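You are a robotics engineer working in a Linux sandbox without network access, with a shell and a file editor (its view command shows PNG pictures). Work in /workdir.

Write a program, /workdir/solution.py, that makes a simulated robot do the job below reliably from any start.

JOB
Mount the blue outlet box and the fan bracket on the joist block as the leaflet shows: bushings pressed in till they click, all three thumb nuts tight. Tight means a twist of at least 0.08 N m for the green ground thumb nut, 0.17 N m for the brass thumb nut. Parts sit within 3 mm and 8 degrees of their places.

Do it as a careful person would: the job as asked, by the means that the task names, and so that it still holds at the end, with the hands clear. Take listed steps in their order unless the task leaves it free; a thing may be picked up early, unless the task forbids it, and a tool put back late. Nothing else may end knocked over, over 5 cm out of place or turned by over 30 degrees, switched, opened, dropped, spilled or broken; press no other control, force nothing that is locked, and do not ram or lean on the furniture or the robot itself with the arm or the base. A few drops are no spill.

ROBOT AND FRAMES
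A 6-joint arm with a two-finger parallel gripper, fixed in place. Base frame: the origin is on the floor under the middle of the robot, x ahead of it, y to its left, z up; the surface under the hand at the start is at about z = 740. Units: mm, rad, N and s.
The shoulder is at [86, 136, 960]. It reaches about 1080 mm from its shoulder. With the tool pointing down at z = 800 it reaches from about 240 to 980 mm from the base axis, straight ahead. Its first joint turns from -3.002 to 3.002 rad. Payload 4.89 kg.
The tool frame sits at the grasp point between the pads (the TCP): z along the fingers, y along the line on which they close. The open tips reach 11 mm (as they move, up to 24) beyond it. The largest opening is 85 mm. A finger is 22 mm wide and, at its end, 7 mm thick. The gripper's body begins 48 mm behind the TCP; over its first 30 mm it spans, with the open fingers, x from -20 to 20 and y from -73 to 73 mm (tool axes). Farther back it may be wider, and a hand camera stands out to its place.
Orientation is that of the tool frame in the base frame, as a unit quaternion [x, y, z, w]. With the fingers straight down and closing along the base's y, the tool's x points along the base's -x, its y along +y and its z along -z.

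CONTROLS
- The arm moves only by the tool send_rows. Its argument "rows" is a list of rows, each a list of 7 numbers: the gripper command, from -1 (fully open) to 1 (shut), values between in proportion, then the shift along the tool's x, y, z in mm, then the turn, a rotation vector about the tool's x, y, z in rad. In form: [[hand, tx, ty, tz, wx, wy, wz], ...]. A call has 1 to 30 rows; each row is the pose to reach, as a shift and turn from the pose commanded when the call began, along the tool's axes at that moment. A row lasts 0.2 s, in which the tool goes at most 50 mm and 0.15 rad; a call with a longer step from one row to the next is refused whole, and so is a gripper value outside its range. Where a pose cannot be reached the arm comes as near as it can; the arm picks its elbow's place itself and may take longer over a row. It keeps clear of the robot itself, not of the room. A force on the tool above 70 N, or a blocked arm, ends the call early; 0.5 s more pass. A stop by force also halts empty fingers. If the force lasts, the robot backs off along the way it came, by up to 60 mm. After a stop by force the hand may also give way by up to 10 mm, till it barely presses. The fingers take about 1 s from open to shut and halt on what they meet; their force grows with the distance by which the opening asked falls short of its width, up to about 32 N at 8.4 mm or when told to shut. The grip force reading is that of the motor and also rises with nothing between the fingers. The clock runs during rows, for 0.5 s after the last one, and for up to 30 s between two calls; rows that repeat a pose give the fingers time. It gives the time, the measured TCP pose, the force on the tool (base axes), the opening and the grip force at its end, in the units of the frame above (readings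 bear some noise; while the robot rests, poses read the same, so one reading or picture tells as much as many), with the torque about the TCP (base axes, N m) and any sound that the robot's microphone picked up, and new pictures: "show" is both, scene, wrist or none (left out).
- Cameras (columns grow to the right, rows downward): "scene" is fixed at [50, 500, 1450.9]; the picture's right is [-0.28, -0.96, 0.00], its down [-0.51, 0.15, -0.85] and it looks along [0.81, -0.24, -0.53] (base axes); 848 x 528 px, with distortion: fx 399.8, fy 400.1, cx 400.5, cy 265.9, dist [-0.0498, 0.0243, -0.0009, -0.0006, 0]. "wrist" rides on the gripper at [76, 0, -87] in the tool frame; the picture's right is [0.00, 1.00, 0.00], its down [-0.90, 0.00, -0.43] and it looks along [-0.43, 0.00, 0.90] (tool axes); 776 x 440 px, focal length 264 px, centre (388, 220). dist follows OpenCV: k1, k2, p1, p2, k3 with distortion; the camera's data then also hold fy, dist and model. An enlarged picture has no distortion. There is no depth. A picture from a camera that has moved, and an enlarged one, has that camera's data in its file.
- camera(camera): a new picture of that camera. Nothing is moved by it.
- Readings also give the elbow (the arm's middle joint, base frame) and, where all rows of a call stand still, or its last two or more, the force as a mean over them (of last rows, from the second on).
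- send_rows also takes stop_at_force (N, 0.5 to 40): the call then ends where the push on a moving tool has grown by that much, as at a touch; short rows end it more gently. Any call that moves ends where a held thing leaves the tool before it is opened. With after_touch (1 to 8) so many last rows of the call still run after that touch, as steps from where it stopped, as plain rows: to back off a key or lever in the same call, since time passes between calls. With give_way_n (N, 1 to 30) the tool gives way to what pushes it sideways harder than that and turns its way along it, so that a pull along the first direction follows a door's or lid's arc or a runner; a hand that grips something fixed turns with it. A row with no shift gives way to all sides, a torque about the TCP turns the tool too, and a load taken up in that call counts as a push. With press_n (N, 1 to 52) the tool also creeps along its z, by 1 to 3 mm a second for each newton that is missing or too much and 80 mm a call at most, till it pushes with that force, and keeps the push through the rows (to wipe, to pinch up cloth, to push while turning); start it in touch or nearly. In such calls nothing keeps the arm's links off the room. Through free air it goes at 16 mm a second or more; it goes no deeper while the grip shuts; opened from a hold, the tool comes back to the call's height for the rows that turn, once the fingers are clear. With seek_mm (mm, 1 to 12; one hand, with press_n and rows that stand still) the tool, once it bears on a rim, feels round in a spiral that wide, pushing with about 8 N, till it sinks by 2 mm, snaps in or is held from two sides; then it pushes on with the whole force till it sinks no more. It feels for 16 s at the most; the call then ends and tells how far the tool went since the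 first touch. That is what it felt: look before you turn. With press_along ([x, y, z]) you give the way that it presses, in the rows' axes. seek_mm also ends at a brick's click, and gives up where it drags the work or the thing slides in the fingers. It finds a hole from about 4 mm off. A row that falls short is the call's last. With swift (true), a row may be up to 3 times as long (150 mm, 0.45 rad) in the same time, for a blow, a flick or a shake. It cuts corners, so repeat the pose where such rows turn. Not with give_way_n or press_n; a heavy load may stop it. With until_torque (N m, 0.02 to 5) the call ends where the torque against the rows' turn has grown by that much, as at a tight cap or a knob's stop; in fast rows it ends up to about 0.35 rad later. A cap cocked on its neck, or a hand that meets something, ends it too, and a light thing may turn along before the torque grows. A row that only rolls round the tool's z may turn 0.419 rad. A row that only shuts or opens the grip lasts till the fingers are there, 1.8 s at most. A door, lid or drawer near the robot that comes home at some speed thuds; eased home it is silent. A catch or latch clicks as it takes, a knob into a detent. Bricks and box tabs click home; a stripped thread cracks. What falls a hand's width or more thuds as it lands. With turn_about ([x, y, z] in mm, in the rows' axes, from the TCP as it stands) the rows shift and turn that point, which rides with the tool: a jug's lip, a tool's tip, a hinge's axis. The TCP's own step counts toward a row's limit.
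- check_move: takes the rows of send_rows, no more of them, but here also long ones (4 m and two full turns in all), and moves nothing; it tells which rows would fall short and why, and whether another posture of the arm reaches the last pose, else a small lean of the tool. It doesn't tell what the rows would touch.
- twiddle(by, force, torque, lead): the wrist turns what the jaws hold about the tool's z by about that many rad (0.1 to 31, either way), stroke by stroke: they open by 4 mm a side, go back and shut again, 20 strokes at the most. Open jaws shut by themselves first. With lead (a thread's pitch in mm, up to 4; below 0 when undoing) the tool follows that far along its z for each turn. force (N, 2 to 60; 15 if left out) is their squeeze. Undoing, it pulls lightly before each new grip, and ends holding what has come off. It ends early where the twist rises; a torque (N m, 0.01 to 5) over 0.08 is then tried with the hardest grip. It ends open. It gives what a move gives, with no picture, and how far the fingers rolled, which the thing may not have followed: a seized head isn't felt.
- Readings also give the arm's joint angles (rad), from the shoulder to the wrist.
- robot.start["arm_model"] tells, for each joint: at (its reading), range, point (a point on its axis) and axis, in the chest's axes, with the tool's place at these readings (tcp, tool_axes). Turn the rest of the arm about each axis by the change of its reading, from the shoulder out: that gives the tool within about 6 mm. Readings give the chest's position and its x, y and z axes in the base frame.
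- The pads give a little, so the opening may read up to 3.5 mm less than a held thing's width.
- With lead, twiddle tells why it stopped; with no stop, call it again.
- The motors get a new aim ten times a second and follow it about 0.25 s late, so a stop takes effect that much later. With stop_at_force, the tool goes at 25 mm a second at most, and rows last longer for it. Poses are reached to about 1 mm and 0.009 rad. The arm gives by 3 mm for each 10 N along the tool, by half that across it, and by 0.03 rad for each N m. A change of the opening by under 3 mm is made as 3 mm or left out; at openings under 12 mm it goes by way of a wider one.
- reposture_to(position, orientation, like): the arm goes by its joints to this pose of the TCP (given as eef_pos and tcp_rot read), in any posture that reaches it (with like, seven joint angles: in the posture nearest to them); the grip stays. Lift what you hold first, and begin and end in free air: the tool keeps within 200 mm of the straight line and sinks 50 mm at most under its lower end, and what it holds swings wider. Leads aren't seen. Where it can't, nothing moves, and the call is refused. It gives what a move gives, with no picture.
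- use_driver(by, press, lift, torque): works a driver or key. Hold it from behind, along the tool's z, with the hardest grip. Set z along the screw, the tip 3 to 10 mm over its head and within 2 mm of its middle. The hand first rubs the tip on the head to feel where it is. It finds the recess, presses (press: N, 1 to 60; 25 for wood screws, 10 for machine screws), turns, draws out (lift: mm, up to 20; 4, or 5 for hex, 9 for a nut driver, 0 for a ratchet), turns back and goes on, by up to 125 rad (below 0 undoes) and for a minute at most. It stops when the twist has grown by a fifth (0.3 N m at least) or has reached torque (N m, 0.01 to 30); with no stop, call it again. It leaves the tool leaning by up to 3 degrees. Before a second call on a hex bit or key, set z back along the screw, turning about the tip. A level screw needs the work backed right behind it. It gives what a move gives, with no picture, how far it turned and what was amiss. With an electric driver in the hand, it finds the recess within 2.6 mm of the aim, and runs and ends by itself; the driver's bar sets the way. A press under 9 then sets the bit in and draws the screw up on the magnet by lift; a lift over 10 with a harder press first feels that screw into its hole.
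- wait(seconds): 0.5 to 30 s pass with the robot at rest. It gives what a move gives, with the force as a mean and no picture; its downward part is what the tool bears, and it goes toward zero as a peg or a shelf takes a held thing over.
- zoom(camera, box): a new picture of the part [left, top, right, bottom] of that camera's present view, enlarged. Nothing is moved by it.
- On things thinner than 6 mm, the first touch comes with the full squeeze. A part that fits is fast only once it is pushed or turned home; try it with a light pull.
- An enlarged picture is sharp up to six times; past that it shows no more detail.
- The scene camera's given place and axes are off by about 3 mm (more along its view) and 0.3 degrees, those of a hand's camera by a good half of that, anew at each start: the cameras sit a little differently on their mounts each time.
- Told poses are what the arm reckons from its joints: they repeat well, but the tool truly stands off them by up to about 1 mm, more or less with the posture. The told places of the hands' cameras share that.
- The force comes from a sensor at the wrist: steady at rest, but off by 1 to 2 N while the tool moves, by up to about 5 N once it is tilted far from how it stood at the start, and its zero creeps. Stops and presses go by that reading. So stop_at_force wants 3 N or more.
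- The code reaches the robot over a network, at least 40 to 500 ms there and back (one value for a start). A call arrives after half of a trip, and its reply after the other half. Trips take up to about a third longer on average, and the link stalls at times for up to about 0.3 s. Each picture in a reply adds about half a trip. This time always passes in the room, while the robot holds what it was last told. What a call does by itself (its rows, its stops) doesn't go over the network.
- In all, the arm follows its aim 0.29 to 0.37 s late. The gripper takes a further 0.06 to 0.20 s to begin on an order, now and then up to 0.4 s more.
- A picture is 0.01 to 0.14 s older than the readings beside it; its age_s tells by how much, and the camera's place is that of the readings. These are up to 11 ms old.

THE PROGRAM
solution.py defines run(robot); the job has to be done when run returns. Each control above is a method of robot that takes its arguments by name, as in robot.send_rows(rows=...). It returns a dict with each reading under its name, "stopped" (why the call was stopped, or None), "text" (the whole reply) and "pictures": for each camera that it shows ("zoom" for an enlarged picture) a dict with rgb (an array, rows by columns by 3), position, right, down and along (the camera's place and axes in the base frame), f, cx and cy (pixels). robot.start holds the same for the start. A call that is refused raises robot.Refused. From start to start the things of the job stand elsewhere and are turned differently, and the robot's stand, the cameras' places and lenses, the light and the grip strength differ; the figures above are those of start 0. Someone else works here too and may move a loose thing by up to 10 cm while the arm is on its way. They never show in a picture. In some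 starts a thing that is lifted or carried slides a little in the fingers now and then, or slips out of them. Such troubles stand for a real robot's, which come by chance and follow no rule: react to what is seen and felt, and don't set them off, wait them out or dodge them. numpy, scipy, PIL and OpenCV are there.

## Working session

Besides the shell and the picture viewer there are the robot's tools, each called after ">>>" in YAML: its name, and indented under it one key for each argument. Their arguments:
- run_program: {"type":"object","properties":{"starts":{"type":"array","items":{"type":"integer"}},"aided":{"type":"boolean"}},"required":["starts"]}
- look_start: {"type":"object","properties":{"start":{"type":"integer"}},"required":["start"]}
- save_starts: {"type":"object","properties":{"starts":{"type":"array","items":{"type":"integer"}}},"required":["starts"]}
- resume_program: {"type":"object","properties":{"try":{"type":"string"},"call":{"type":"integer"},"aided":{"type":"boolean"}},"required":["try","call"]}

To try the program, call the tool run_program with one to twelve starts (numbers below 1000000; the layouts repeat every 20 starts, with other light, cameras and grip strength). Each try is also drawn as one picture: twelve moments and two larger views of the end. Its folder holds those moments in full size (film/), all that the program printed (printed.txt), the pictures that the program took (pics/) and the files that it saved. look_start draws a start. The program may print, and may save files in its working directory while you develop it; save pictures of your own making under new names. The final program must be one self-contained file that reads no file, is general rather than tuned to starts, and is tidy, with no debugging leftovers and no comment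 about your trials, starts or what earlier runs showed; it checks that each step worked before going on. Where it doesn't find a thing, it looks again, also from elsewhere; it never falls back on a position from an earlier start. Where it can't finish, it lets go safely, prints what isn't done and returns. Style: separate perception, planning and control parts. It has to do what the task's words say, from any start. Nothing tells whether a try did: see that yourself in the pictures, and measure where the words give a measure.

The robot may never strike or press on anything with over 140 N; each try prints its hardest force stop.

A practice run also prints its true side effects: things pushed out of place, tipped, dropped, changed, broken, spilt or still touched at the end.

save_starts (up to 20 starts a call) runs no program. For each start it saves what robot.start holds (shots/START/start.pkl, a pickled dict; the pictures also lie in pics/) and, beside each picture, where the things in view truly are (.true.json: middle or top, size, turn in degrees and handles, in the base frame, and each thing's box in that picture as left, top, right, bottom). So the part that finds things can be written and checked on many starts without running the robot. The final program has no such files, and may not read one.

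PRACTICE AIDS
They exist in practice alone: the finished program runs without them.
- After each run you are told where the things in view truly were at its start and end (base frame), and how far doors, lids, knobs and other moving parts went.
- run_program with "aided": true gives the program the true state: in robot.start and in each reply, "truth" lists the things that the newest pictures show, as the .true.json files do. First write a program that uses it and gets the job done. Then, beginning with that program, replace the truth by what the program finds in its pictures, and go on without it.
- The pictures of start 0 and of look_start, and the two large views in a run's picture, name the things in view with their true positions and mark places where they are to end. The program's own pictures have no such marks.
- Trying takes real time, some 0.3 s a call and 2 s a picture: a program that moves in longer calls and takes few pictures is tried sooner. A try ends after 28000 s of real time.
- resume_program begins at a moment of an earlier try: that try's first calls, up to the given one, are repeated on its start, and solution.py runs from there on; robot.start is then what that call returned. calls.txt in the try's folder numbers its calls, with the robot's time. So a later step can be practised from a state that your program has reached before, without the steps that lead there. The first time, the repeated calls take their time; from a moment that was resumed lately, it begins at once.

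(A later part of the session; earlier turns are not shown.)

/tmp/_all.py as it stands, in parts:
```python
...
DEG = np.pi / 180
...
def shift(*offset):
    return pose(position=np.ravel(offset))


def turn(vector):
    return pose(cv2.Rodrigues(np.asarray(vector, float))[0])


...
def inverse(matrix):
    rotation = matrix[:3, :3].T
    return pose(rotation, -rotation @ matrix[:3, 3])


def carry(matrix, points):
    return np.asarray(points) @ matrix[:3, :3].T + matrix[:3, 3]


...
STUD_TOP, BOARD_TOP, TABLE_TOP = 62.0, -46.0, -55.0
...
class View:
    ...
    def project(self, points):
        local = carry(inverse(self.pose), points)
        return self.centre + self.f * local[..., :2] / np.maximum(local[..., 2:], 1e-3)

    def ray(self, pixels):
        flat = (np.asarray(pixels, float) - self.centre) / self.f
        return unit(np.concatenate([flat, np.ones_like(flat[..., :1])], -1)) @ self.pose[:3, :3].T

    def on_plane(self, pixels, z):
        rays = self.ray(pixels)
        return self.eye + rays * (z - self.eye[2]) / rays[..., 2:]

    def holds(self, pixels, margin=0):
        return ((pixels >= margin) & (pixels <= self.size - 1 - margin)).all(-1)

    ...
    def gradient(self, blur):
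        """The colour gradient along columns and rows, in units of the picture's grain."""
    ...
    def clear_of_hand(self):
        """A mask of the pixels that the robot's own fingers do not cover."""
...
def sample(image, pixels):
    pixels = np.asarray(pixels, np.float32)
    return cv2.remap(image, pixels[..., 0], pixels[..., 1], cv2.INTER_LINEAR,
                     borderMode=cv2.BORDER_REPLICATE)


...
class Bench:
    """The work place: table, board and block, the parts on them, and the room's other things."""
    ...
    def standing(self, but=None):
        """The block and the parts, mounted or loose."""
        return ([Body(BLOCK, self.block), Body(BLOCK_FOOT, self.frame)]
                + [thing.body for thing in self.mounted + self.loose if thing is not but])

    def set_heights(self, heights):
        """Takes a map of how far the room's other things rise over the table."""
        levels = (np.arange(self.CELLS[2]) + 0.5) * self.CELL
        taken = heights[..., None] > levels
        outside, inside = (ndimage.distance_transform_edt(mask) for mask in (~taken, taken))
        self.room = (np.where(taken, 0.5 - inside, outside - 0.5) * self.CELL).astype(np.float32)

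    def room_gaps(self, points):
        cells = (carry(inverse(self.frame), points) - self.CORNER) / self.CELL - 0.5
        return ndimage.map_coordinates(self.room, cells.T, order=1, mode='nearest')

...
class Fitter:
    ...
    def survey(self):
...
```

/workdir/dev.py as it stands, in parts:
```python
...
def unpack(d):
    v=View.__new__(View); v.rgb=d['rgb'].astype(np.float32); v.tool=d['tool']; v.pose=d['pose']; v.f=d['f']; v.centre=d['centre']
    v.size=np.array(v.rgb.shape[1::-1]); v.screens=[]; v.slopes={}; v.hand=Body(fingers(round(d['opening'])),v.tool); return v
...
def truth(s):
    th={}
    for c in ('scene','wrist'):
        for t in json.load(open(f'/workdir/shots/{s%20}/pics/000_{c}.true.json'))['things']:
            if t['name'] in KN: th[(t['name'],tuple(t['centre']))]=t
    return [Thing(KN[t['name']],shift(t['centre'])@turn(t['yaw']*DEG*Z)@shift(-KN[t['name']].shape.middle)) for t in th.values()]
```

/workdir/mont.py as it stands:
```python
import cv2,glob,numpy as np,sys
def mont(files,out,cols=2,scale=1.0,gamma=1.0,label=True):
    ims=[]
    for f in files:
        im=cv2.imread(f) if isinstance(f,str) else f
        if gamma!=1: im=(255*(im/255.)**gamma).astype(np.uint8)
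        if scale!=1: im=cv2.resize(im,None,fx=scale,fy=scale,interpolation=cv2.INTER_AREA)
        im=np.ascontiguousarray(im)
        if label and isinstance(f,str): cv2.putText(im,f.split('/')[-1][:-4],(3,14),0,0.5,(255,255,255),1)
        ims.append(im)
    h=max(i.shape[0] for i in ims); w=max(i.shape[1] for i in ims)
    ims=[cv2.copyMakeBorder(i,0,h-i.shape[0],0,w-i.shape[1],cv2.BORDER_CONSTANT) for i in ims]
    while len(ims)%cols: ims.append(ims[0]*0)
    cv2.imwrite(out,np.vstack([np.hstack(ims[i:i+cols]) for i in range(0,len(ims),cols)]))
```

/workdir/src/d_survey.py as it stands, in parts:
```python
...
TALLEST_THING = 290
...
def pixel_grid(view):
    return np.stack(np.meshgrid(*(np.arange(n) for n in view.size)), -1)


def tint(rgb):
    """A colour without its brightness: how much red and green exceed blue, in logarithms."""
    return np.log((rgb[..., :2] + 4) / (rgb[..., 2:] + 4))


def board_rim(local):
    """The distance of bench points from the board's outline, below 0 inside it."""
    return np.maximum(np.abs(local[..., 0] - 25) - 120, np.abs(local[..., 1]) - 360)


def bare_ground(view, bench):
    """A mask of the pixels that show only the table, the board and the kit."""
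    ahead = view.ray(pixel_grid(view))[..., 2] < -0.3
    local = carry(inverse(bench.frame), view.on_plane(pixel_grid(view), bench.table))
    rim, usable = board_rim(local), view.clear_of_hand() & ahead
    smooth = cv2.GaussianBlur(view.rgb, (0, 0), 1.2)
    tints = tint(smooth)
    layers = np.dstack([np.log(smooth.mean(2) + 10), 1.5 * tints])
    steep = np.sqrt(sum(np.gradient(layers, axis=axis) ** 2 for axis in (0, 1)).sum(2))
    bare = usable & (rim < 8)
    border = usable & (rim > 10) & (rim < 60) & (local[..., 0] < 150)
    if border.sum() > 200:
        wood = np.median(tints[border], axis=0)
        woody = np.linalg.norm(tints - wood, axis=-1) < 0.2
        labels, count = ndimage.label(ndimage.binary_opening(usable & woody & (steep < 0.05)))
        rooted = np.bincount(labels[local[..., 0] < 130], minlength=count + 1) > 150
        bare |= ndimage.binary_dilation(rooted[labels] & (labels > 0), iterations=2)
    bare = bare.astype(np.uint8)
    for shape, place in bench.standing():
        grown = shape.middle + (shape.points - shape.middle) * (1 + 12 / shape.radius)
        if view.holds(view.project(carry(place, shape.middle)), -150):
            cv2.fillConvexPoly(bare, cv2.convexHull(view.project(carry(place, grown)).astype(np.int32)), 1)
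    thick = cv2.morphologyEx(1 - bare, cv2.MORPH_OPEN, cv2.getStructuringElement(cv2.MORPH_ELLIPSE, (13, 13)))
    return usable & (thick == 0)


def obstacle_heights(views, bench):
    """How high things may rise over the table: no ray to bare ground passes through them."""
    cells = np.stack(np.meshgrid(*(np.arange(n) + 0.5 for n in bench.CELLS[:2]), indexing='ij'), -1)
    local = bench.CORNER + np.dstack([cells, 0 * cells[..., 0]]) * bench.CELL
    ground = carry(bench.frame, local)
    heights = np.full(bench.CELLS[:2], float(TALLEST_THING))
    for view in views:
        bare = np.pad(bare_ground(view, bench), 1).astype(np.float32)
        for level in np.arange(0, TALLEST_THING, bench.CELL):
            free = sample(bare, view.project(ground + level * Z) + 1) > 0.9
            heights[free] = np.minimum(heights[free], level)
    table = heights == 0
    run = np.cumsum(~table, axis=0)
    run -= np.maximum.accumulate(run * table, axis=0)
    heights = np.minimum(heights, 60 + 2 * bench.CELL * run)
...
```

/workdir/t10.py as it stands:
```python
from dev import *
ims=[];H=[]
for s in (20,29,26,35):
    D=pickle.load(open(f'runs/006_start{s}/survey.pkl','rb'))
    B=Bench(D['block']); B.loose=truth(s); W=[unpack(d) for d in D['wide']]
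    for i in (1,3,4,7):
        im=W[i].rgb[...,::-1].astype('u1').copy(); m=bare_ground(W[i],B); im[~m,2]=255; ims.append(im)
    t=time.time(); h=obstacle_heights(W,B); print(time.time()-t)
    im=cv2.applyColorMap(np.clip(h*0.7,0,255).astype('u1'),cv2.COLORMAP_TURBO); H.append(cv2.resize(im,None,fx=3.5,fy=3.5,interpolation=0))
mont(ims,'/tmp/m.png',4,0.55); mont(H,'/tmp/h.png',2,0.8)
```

View /tmp/m.png

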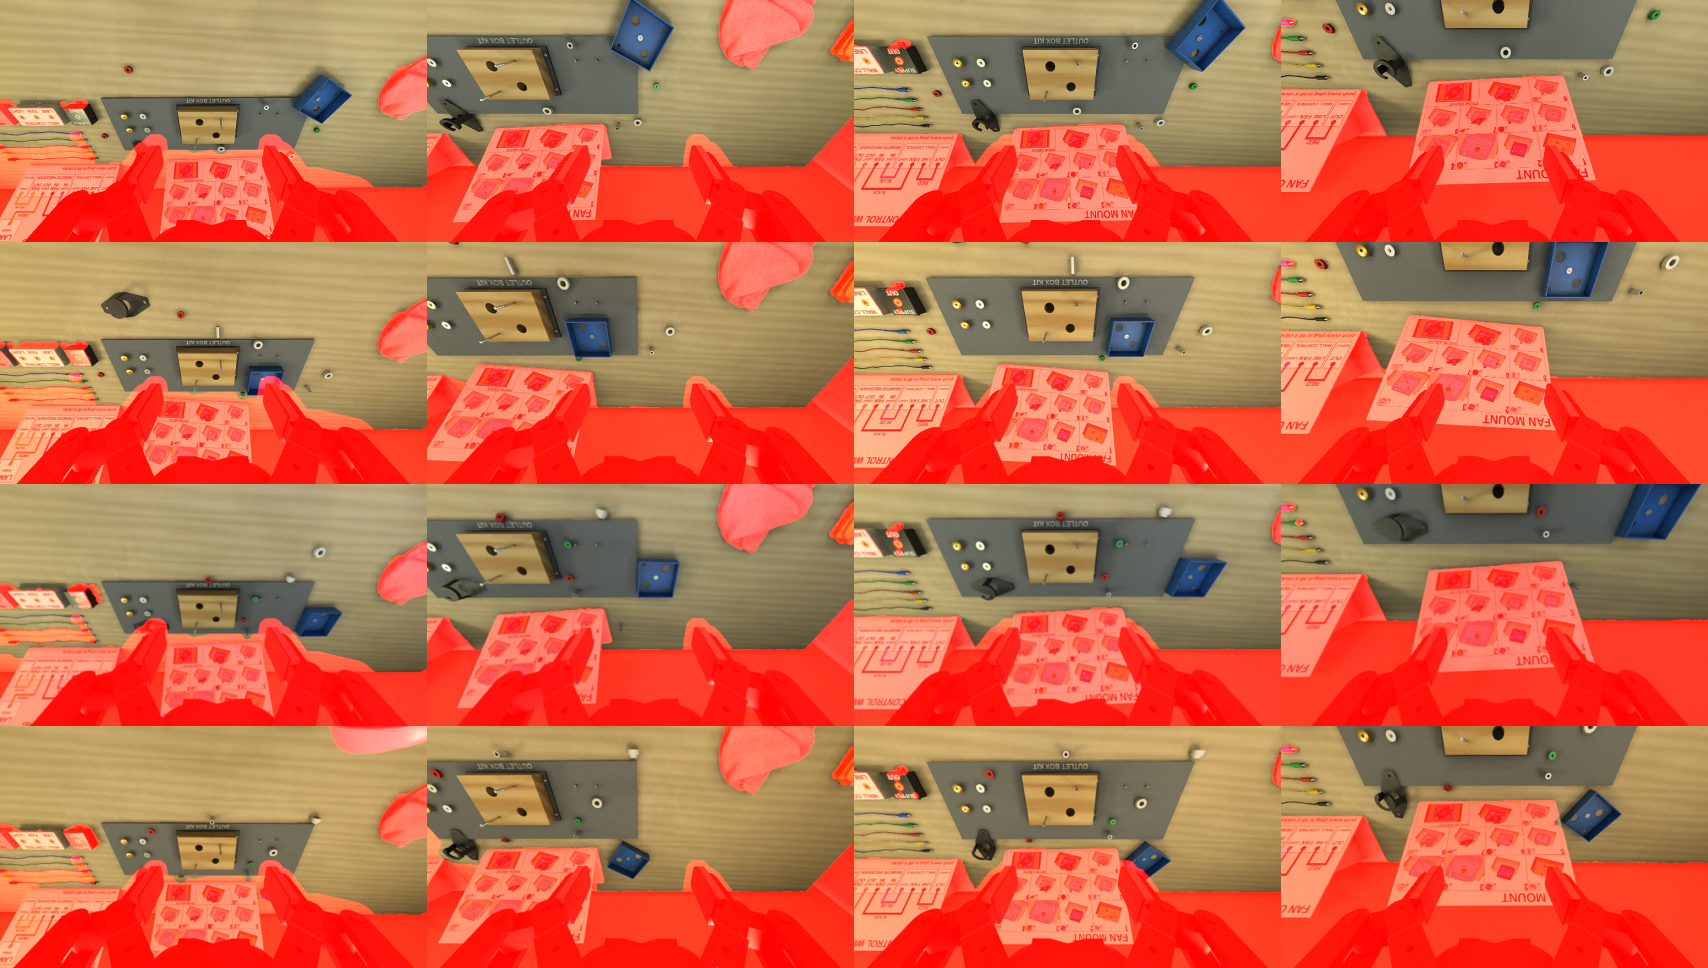

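View /tmp/h.png

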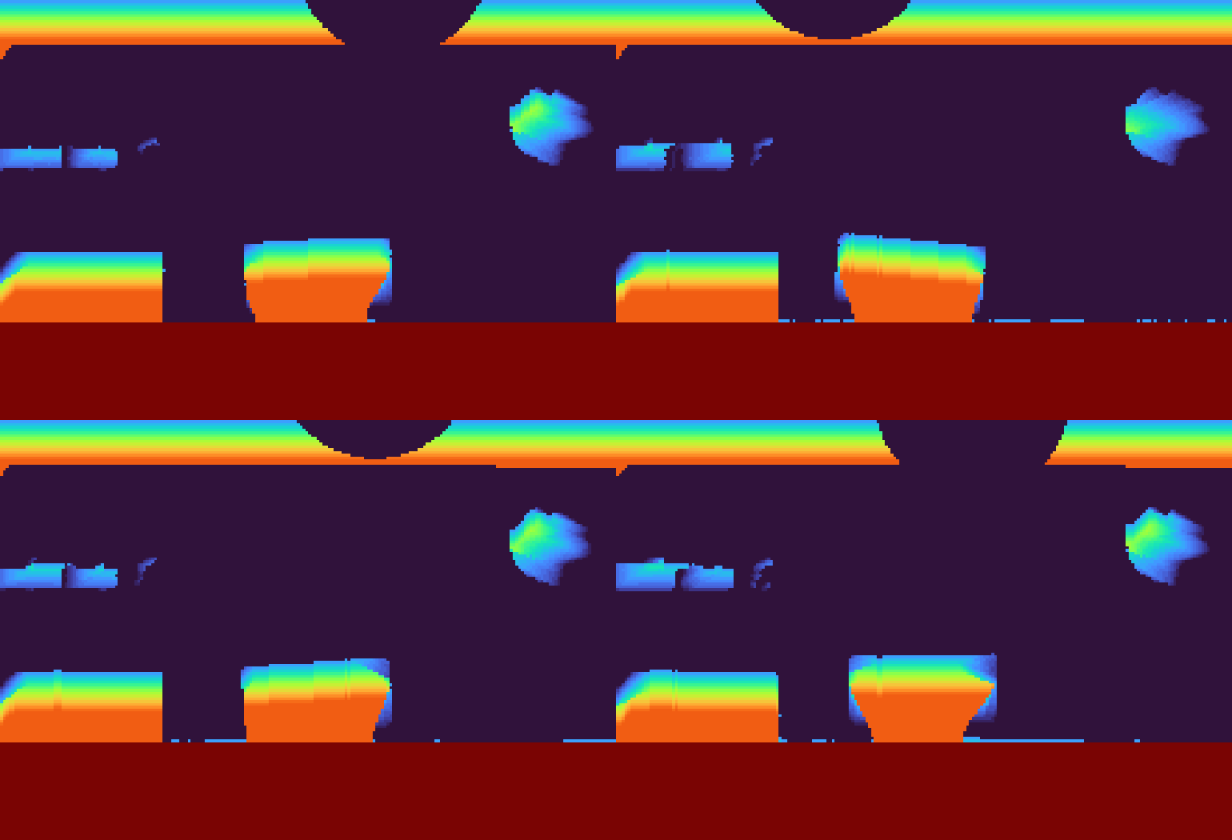

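```bash
cd /workdir; python3 - <<'E'
p='src/d_survey.py'; s=open(p).read()
i=s.index('def bare_ground')
s=s[:i]+'''def bare_ground(view, bench):
    """A mask of the pixels that show only the table, the board and the kit."""
    pixels = pixel_grid(view)
    usable = view.clear_of_hand() & (view.ray(pixels)[..., 2] < -0.3)
    local = carry(inverse(bench.frame), view.on_plane(pixels, bench.table))
    rim = board_rim(local)
    smooth = cv2.GaussianBlur(view.rgb, (0, 0), 1.2)
    light, tints = np.log(smooth.mean(2) + 10), tint(smooth)
    layers = np.dstack([light, 1.5 * tints])
    steep = np.sqrt(sum(np.gradient(layers, axis=axis) ** 2 for axis in (0, 1)).sum(2))
    bare = usable & (rim < 8)
    border = usable & (rim > 10) & (rim < 60) & (local[..., 0] < 150)
    if border.sum() > 200:
        woody = ((np.linalg.norm(tints - np.median(tints[border], axis=0), axis=-1) < 0.2)
                 & (light > np.median(light[border]) - 0.7) & (steep < 0.05))
        labels, count = ndimage.label(ndimage.binary_opening(usable & woody))
        in_front = np.bincount(labels[local[..., 0] < 130], minlength=count + 1) > 1200
        bare |= ndimage.binary_dilation(in_front[labels] & (labels > 0), iterations=2)
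    bare = bare.astype(np.uint8)
    for shape, place in bench.standing():
        if view.holds(view.project(carry(place, shape.middle)), -150):
            grown = shape.middle + (shape.points - shape.middle) * (1 + 8 / shape.radius)
            outline = cv2.convexHull(view.project(carry(place, grown)).astype(np.int32))
            cv2.fillConvexPoly(bare, outline, 1)
    disc = cv2.getStructuringElement(cv2.MORPH_ELLIPSE, (13, 13))
    return usable & (cv2.morphologyEx(bare, cv2.MORPH_CLOSE, disc) > 0)


def obstacle_heights(views, bench):
    """How high things may rise over the table: no ray to bare ground passes through them.

    What cannot be seen through is taken to rise away from the robot no more steeply than a
    propped leaflet, and a wall is taken to stand where the table ends.
    """
    cells = np.stack(np.meshgrid(*(np.arange(n) + 0.5 for n in bench.CELLS[:2]), indexing='ij'), -1)
    local = bench.CORNER + np.dstack([cells, 0 * cells[..., 0]]) * bench.CELL
    ground = carry(bench.frame, local)
    levels = np.arange(0, TALLEST_THING, bench.CELL)
    taken = np.ones((*ground.shape[:2], len(levels)), bool)
    for view in views:
        bare = np.pad(bare_ground(view, bench), 1).astype(np.float32)
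        for index, level in enumerate(levels):
            taken[..., index] &= sample(bare, view.project(ground + level * Z) + 1) < 0.9
    table = ~taken[..., 0]
    rows = np.flatnonzero(table.mean(1) > 0.25)
    heights = np.zeros(table.shape)
    for row in range(rows[0] + 2, rows[-1] + 1):
        cap = np.maximum(heights[row - 1] + 2.2 * bench.CELL, 50)
        heights[row] = ((levels + bench.CELL) * (taken[row] & (levels < cap[:, None]))).max(1)
        heights[row] = np.minimum(heights[row], cap)
    heights[rows[-1] + 1:] = np.inf
    return heights
'''
open(p,'w').write(s)
E
python3 t10.py
```

```text
1.980583667755127
2.378171443939209
2.198744058609009
2.226654291152954
```

View /tmp/h.png

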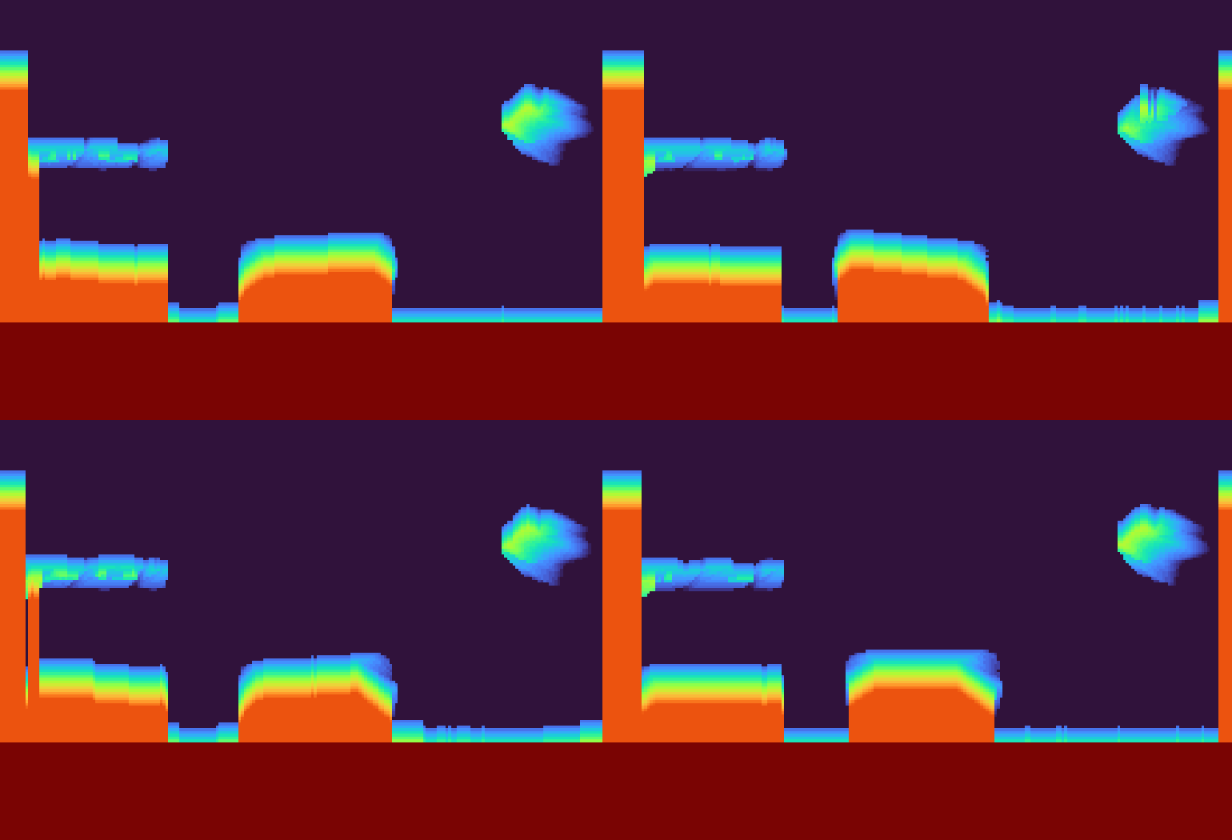

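```bash
cd /workdir; cat > t11.py <<'E'
from dev import *
for s,c,yaw in ((20,(897,-213,873),-87),(29,(826,-516,873),-140)):
    D=pickle.load(open(f'runs/006_start{s}/survey.pkl','rb'))
    B=Bench(D['block']); B.loose=truth(s); W=[unpack(d) for d in D['wide']]
    B.set_heights(obstacle_heights(W,B))
    L=shift(c)@turn((yaw+90)*DEG*Z)
    for h in (0,0.25,0.5,0.75,1):
        print(h,B.room_gaps(carry(L,[(-96*(1-h),y,-132+265*h) for y in (-210,-190,-170,-130,0,130,170,190,210)])))
    ims=[]
    for v in W[4:9]:
        im=v.rgb[...,::-1].astype('u1').copy(); m=bare_ground(v,B); im[~m,2]=255
        cv2.polylines(im,[v.project(carry(L,[(-96,-210,-132),(-96,210,-132),(0,210,132),(0,-210,132)])).astype('i4')],1,(0,255,0)); ims.append(im)
    ims.append(W[3].rgb[...,::-1].astype('u1'))
mont(ims,'/tmp/m.png',3,0.7)
E
python3 t11.py
```

```text
0 [ 5.62 -1.1  -6.21 -6.01 -7.31 -8.61 -6.55 -3.5   5.87]
0.25 [  7.27  -1.17 -10.24 -14.02 -15.32 -16.62 -14.56  -6.8    6.44]
0.5 [ 16.8    7.04  -2.22  -8.14  -9.27 -10.4   -7.34   5.32  15.9 ]
0.75 [19.95 10.22  0.99 -5.31 -6.2  -7.09  1.54  9.84 19.86]
1 [25.21 15.16  7.27  0.89 -0.28 -1.45  6.11 16.1  26.65]
0 [  2.1   -7.39 -14.66 -17.92 -13.72 -10.1   -9.75  -6.39   3.17]
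0.25 [  4.25  -6.36 -20.19 -26.01 -21.56 -18.06 -13.93  -5.68   1.86]
0.5 [  9.29  -3.1  -14.16 -18.68 -14.66 -12.61  -6.07   5.3   14.08]
0.75 [ 15.53   3.41  -8.64 -14.08 -10.38 -10.44   2.95  11.32  18.01]
1 [ 19.72   8.69  -5.2  -10.1   -5.71  -7.55   5.33  13.98  23.29]
```

View /tmp/m.png

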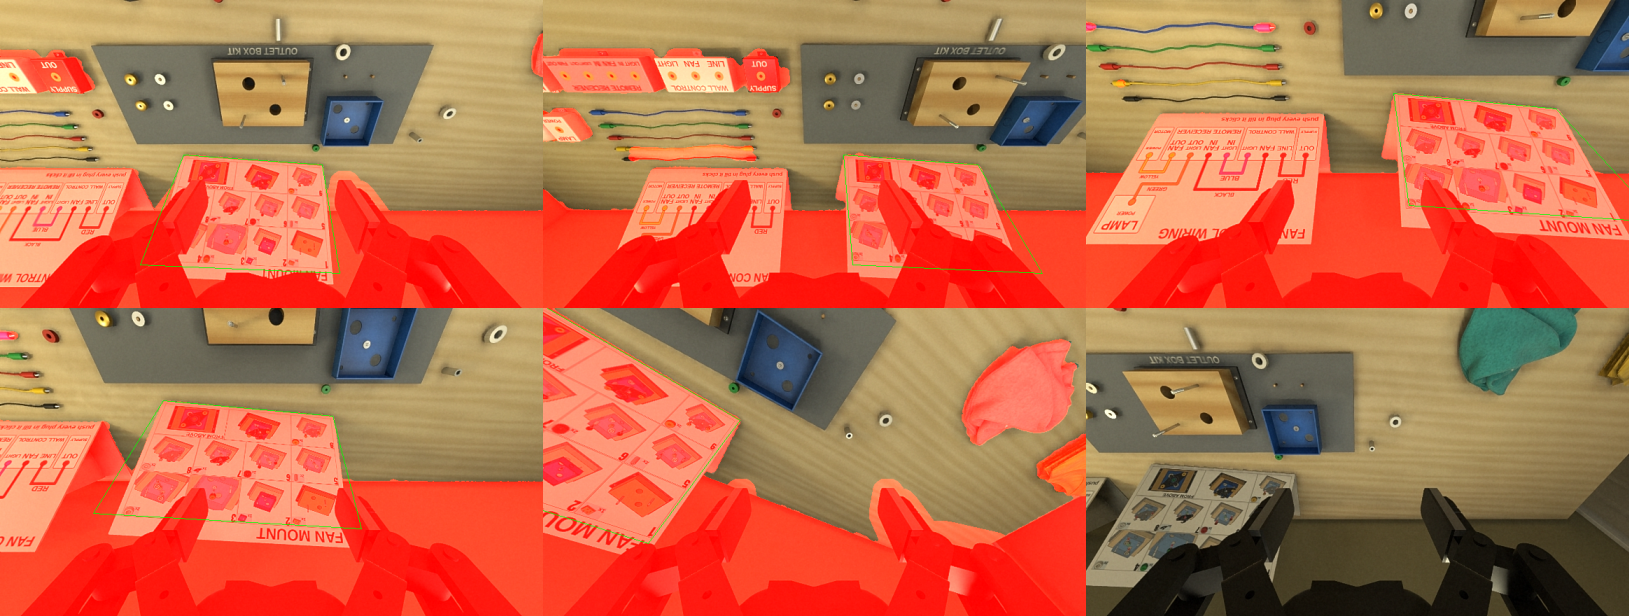

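```bash
cd /workdir; cat > t12.py <<'E'
from dev import *
for s in (20,29,26,35):
    D=pickle.load(open(f'runs/006_start{s}/survey.pkl','rb'))
    B=Bench(D['block']); T=truth(s); C=[unpack(d) for d in D['close']]; W=[unpack(d) for d in D['wide']]
    pts=carry(B.frame,[(x,y,BOARD_TOP) for x in range(-80,140,20) for y in range(-340,350,20) if abs(y)>130])
    cols=np.vstack([sample(v.rgb,v.project(pts)[v.holds(v.project(pts))][None])[0] for v in W])
    white=np.median(tint(cols),0); grey=np.median(cols.mean(1)); print(s,white,grey)
    for t in sorted(T,key=lambda t:t.kind.name):
        o=[]
        for v in C:
            if not v.holds(v.project(t.middle),15): continue
            m=np.zeros(v.rgb.shape[:2],'u1'); cv2.fillConvexPoly(m,cv2.convexHull(v.project(carry(t.pose,t.kind.shape.middle+0.8*(t.kind.shape.points-t.kind.shape.middle))).astype('i4')),1)
            c=v.rgb[m>0]; o.append(f"{np.median(tint(c),0)-white} L{np.log(np.median(c.mean(1))/grey):.2f}")
        print('  ',t.kind.name[:14].ljust(14),*o)
E
python3 t12.py
```

```text
20 [0.08 0.11] 100.921875
   blue outlet bo [-0.59 -0.36] L0.16
   brass thumb nu [0.97 0.75] L0.20
   brass thumb nu [1.03 0.82] L0.03 [1.01 0.78] L0.14
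   cable bushing  [0.1  0.06] L-0.22 [0.09 0.05] L0.53
   cable bushing  [0.12 0.08] L0.35
   fan bracket    [0.09 0.04] L-0.98
   green ground t [-0.01  0.34] L-0.16
   rubber isolato [1.26 0.25] L-0.10
   rubber isolato [1.26 0.21] L-0.14
   steel spacer   [0.37 0.25] L-0.05
   steel spacer   [0.11 0.07] L-0.16 [0.08 0.05] L-0.10
   wide washer    [ 0.01 -0.01] L0.48
   wide washer    [0.04 0.02] L0.34 [-0.01 -0.04] L0.57
29 [0.16 0.14] 98.35287
   blue outlet bo [-1.02 -0.54] L-0.19 [-0.68 -0.42] L-0.01
   brass thumb nu [1.08 0.86] L0.21
   brass thumb nu [1.17 0.93] L0.18 [1.1  0.87] L0.19
   cable bushing  [0.08 0.05] L0.73 [0.09 0.06] L0.68
   cable bushing  [0.08 0.05] L0.75 [0.1  0.06] L0.64
   fan bracket    [ 0.02 -0.02] L-0.48
   green ground t [-0.22  0.7 ] L-0.22 [-0.16  0.68] L-0.25 [-0.05  0.47] L-0.02
   rubber isolato [1.26 0.25] L-0.12
   rubber isolato [1.24 0.21] L0.01
   steel spacer   [0.33 0.22] L0.10 [0.34 0.23] L-0.05
   steel spacer   [0.06 0.06] L0.65
   wide washer    [ 0.02 -0.  ] L0.42
   wide washer    [0.06 0.04] L0.41 [-0.   -0.02] L0.51
26 [0.04 0.08] 92.43229
   blue outlet bo [-0.73 -0.44] L-0.00
   brass thumb nu [1.02 0.79] L0.23
   brass thumb nu [1.07 0.84] L0.16 [1.04 0.81] L0.21
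   cable bushing  [0.03 0.01] L0.80
   cable bushing  [0.07 0.04] L0.68
   fan bracket    [0.05 0.01] L-0.88 [0.04 0.  ] L-0.85
   green ground t [-0.11  0.5 ] L-0.17 [-0.22  0.66] L-0.23 [-0.13  0.45] L0.04
   rubber isolato [1.29 0.2 ] L-0.28
   rubber isolato [1.23 0.18] L-0.19
   steel spacer   [0. 0.] L-0.35 [0.05 0.04] L-0.27 [0.06 0.05] L-0.25
   steel spacer   [0.3 0.2] L-0.19
   wide washer    [ 0.02 -0.  ] L0.47
   wide washer    [0.07 0.04] L0.43 [-0.   -0.03] L0.57
35 [0.25 0.2 ] 100.02246
   blue outlet bo [-0.88 -0.5 ] L-0.32
   brass thumb nu [1.02 0.81] L0.23
   brass thumb nu [1.1  0.89] L0.17 [1.05 0.83] L0.25
   cable bushing  [0.08 0.05] L0.64
   cable bushing  [0.06 0.04] L0.63
   fan bracket    [0.09 0.04] L-0.96
   green ground t [-0.18  0.7 ] L-0.25 [-0.02  0.46] L0.13
   rubber isolato [1.21 0.19] L0.00 [1.2 0.2] L-0.08 [1.22 0.19] L-0.11
   rubber isolato [1.42 0.3 ] L-0.32 [1.43 0.31] L-0.36 [1.53 0.35] L-0.42
   steel spacer   [0.33 0.23] L0.05
   steel spacer   [0.03 0.03] L-0.36 [0.04 0.04] L-0.24 [0.06 0.05] L-0.33
   wide washer    [ 0.02 -0.01] L0.50
   wide washer    [0.04 0.01] L0.44 [ 0.   -0.03] L0.59
```

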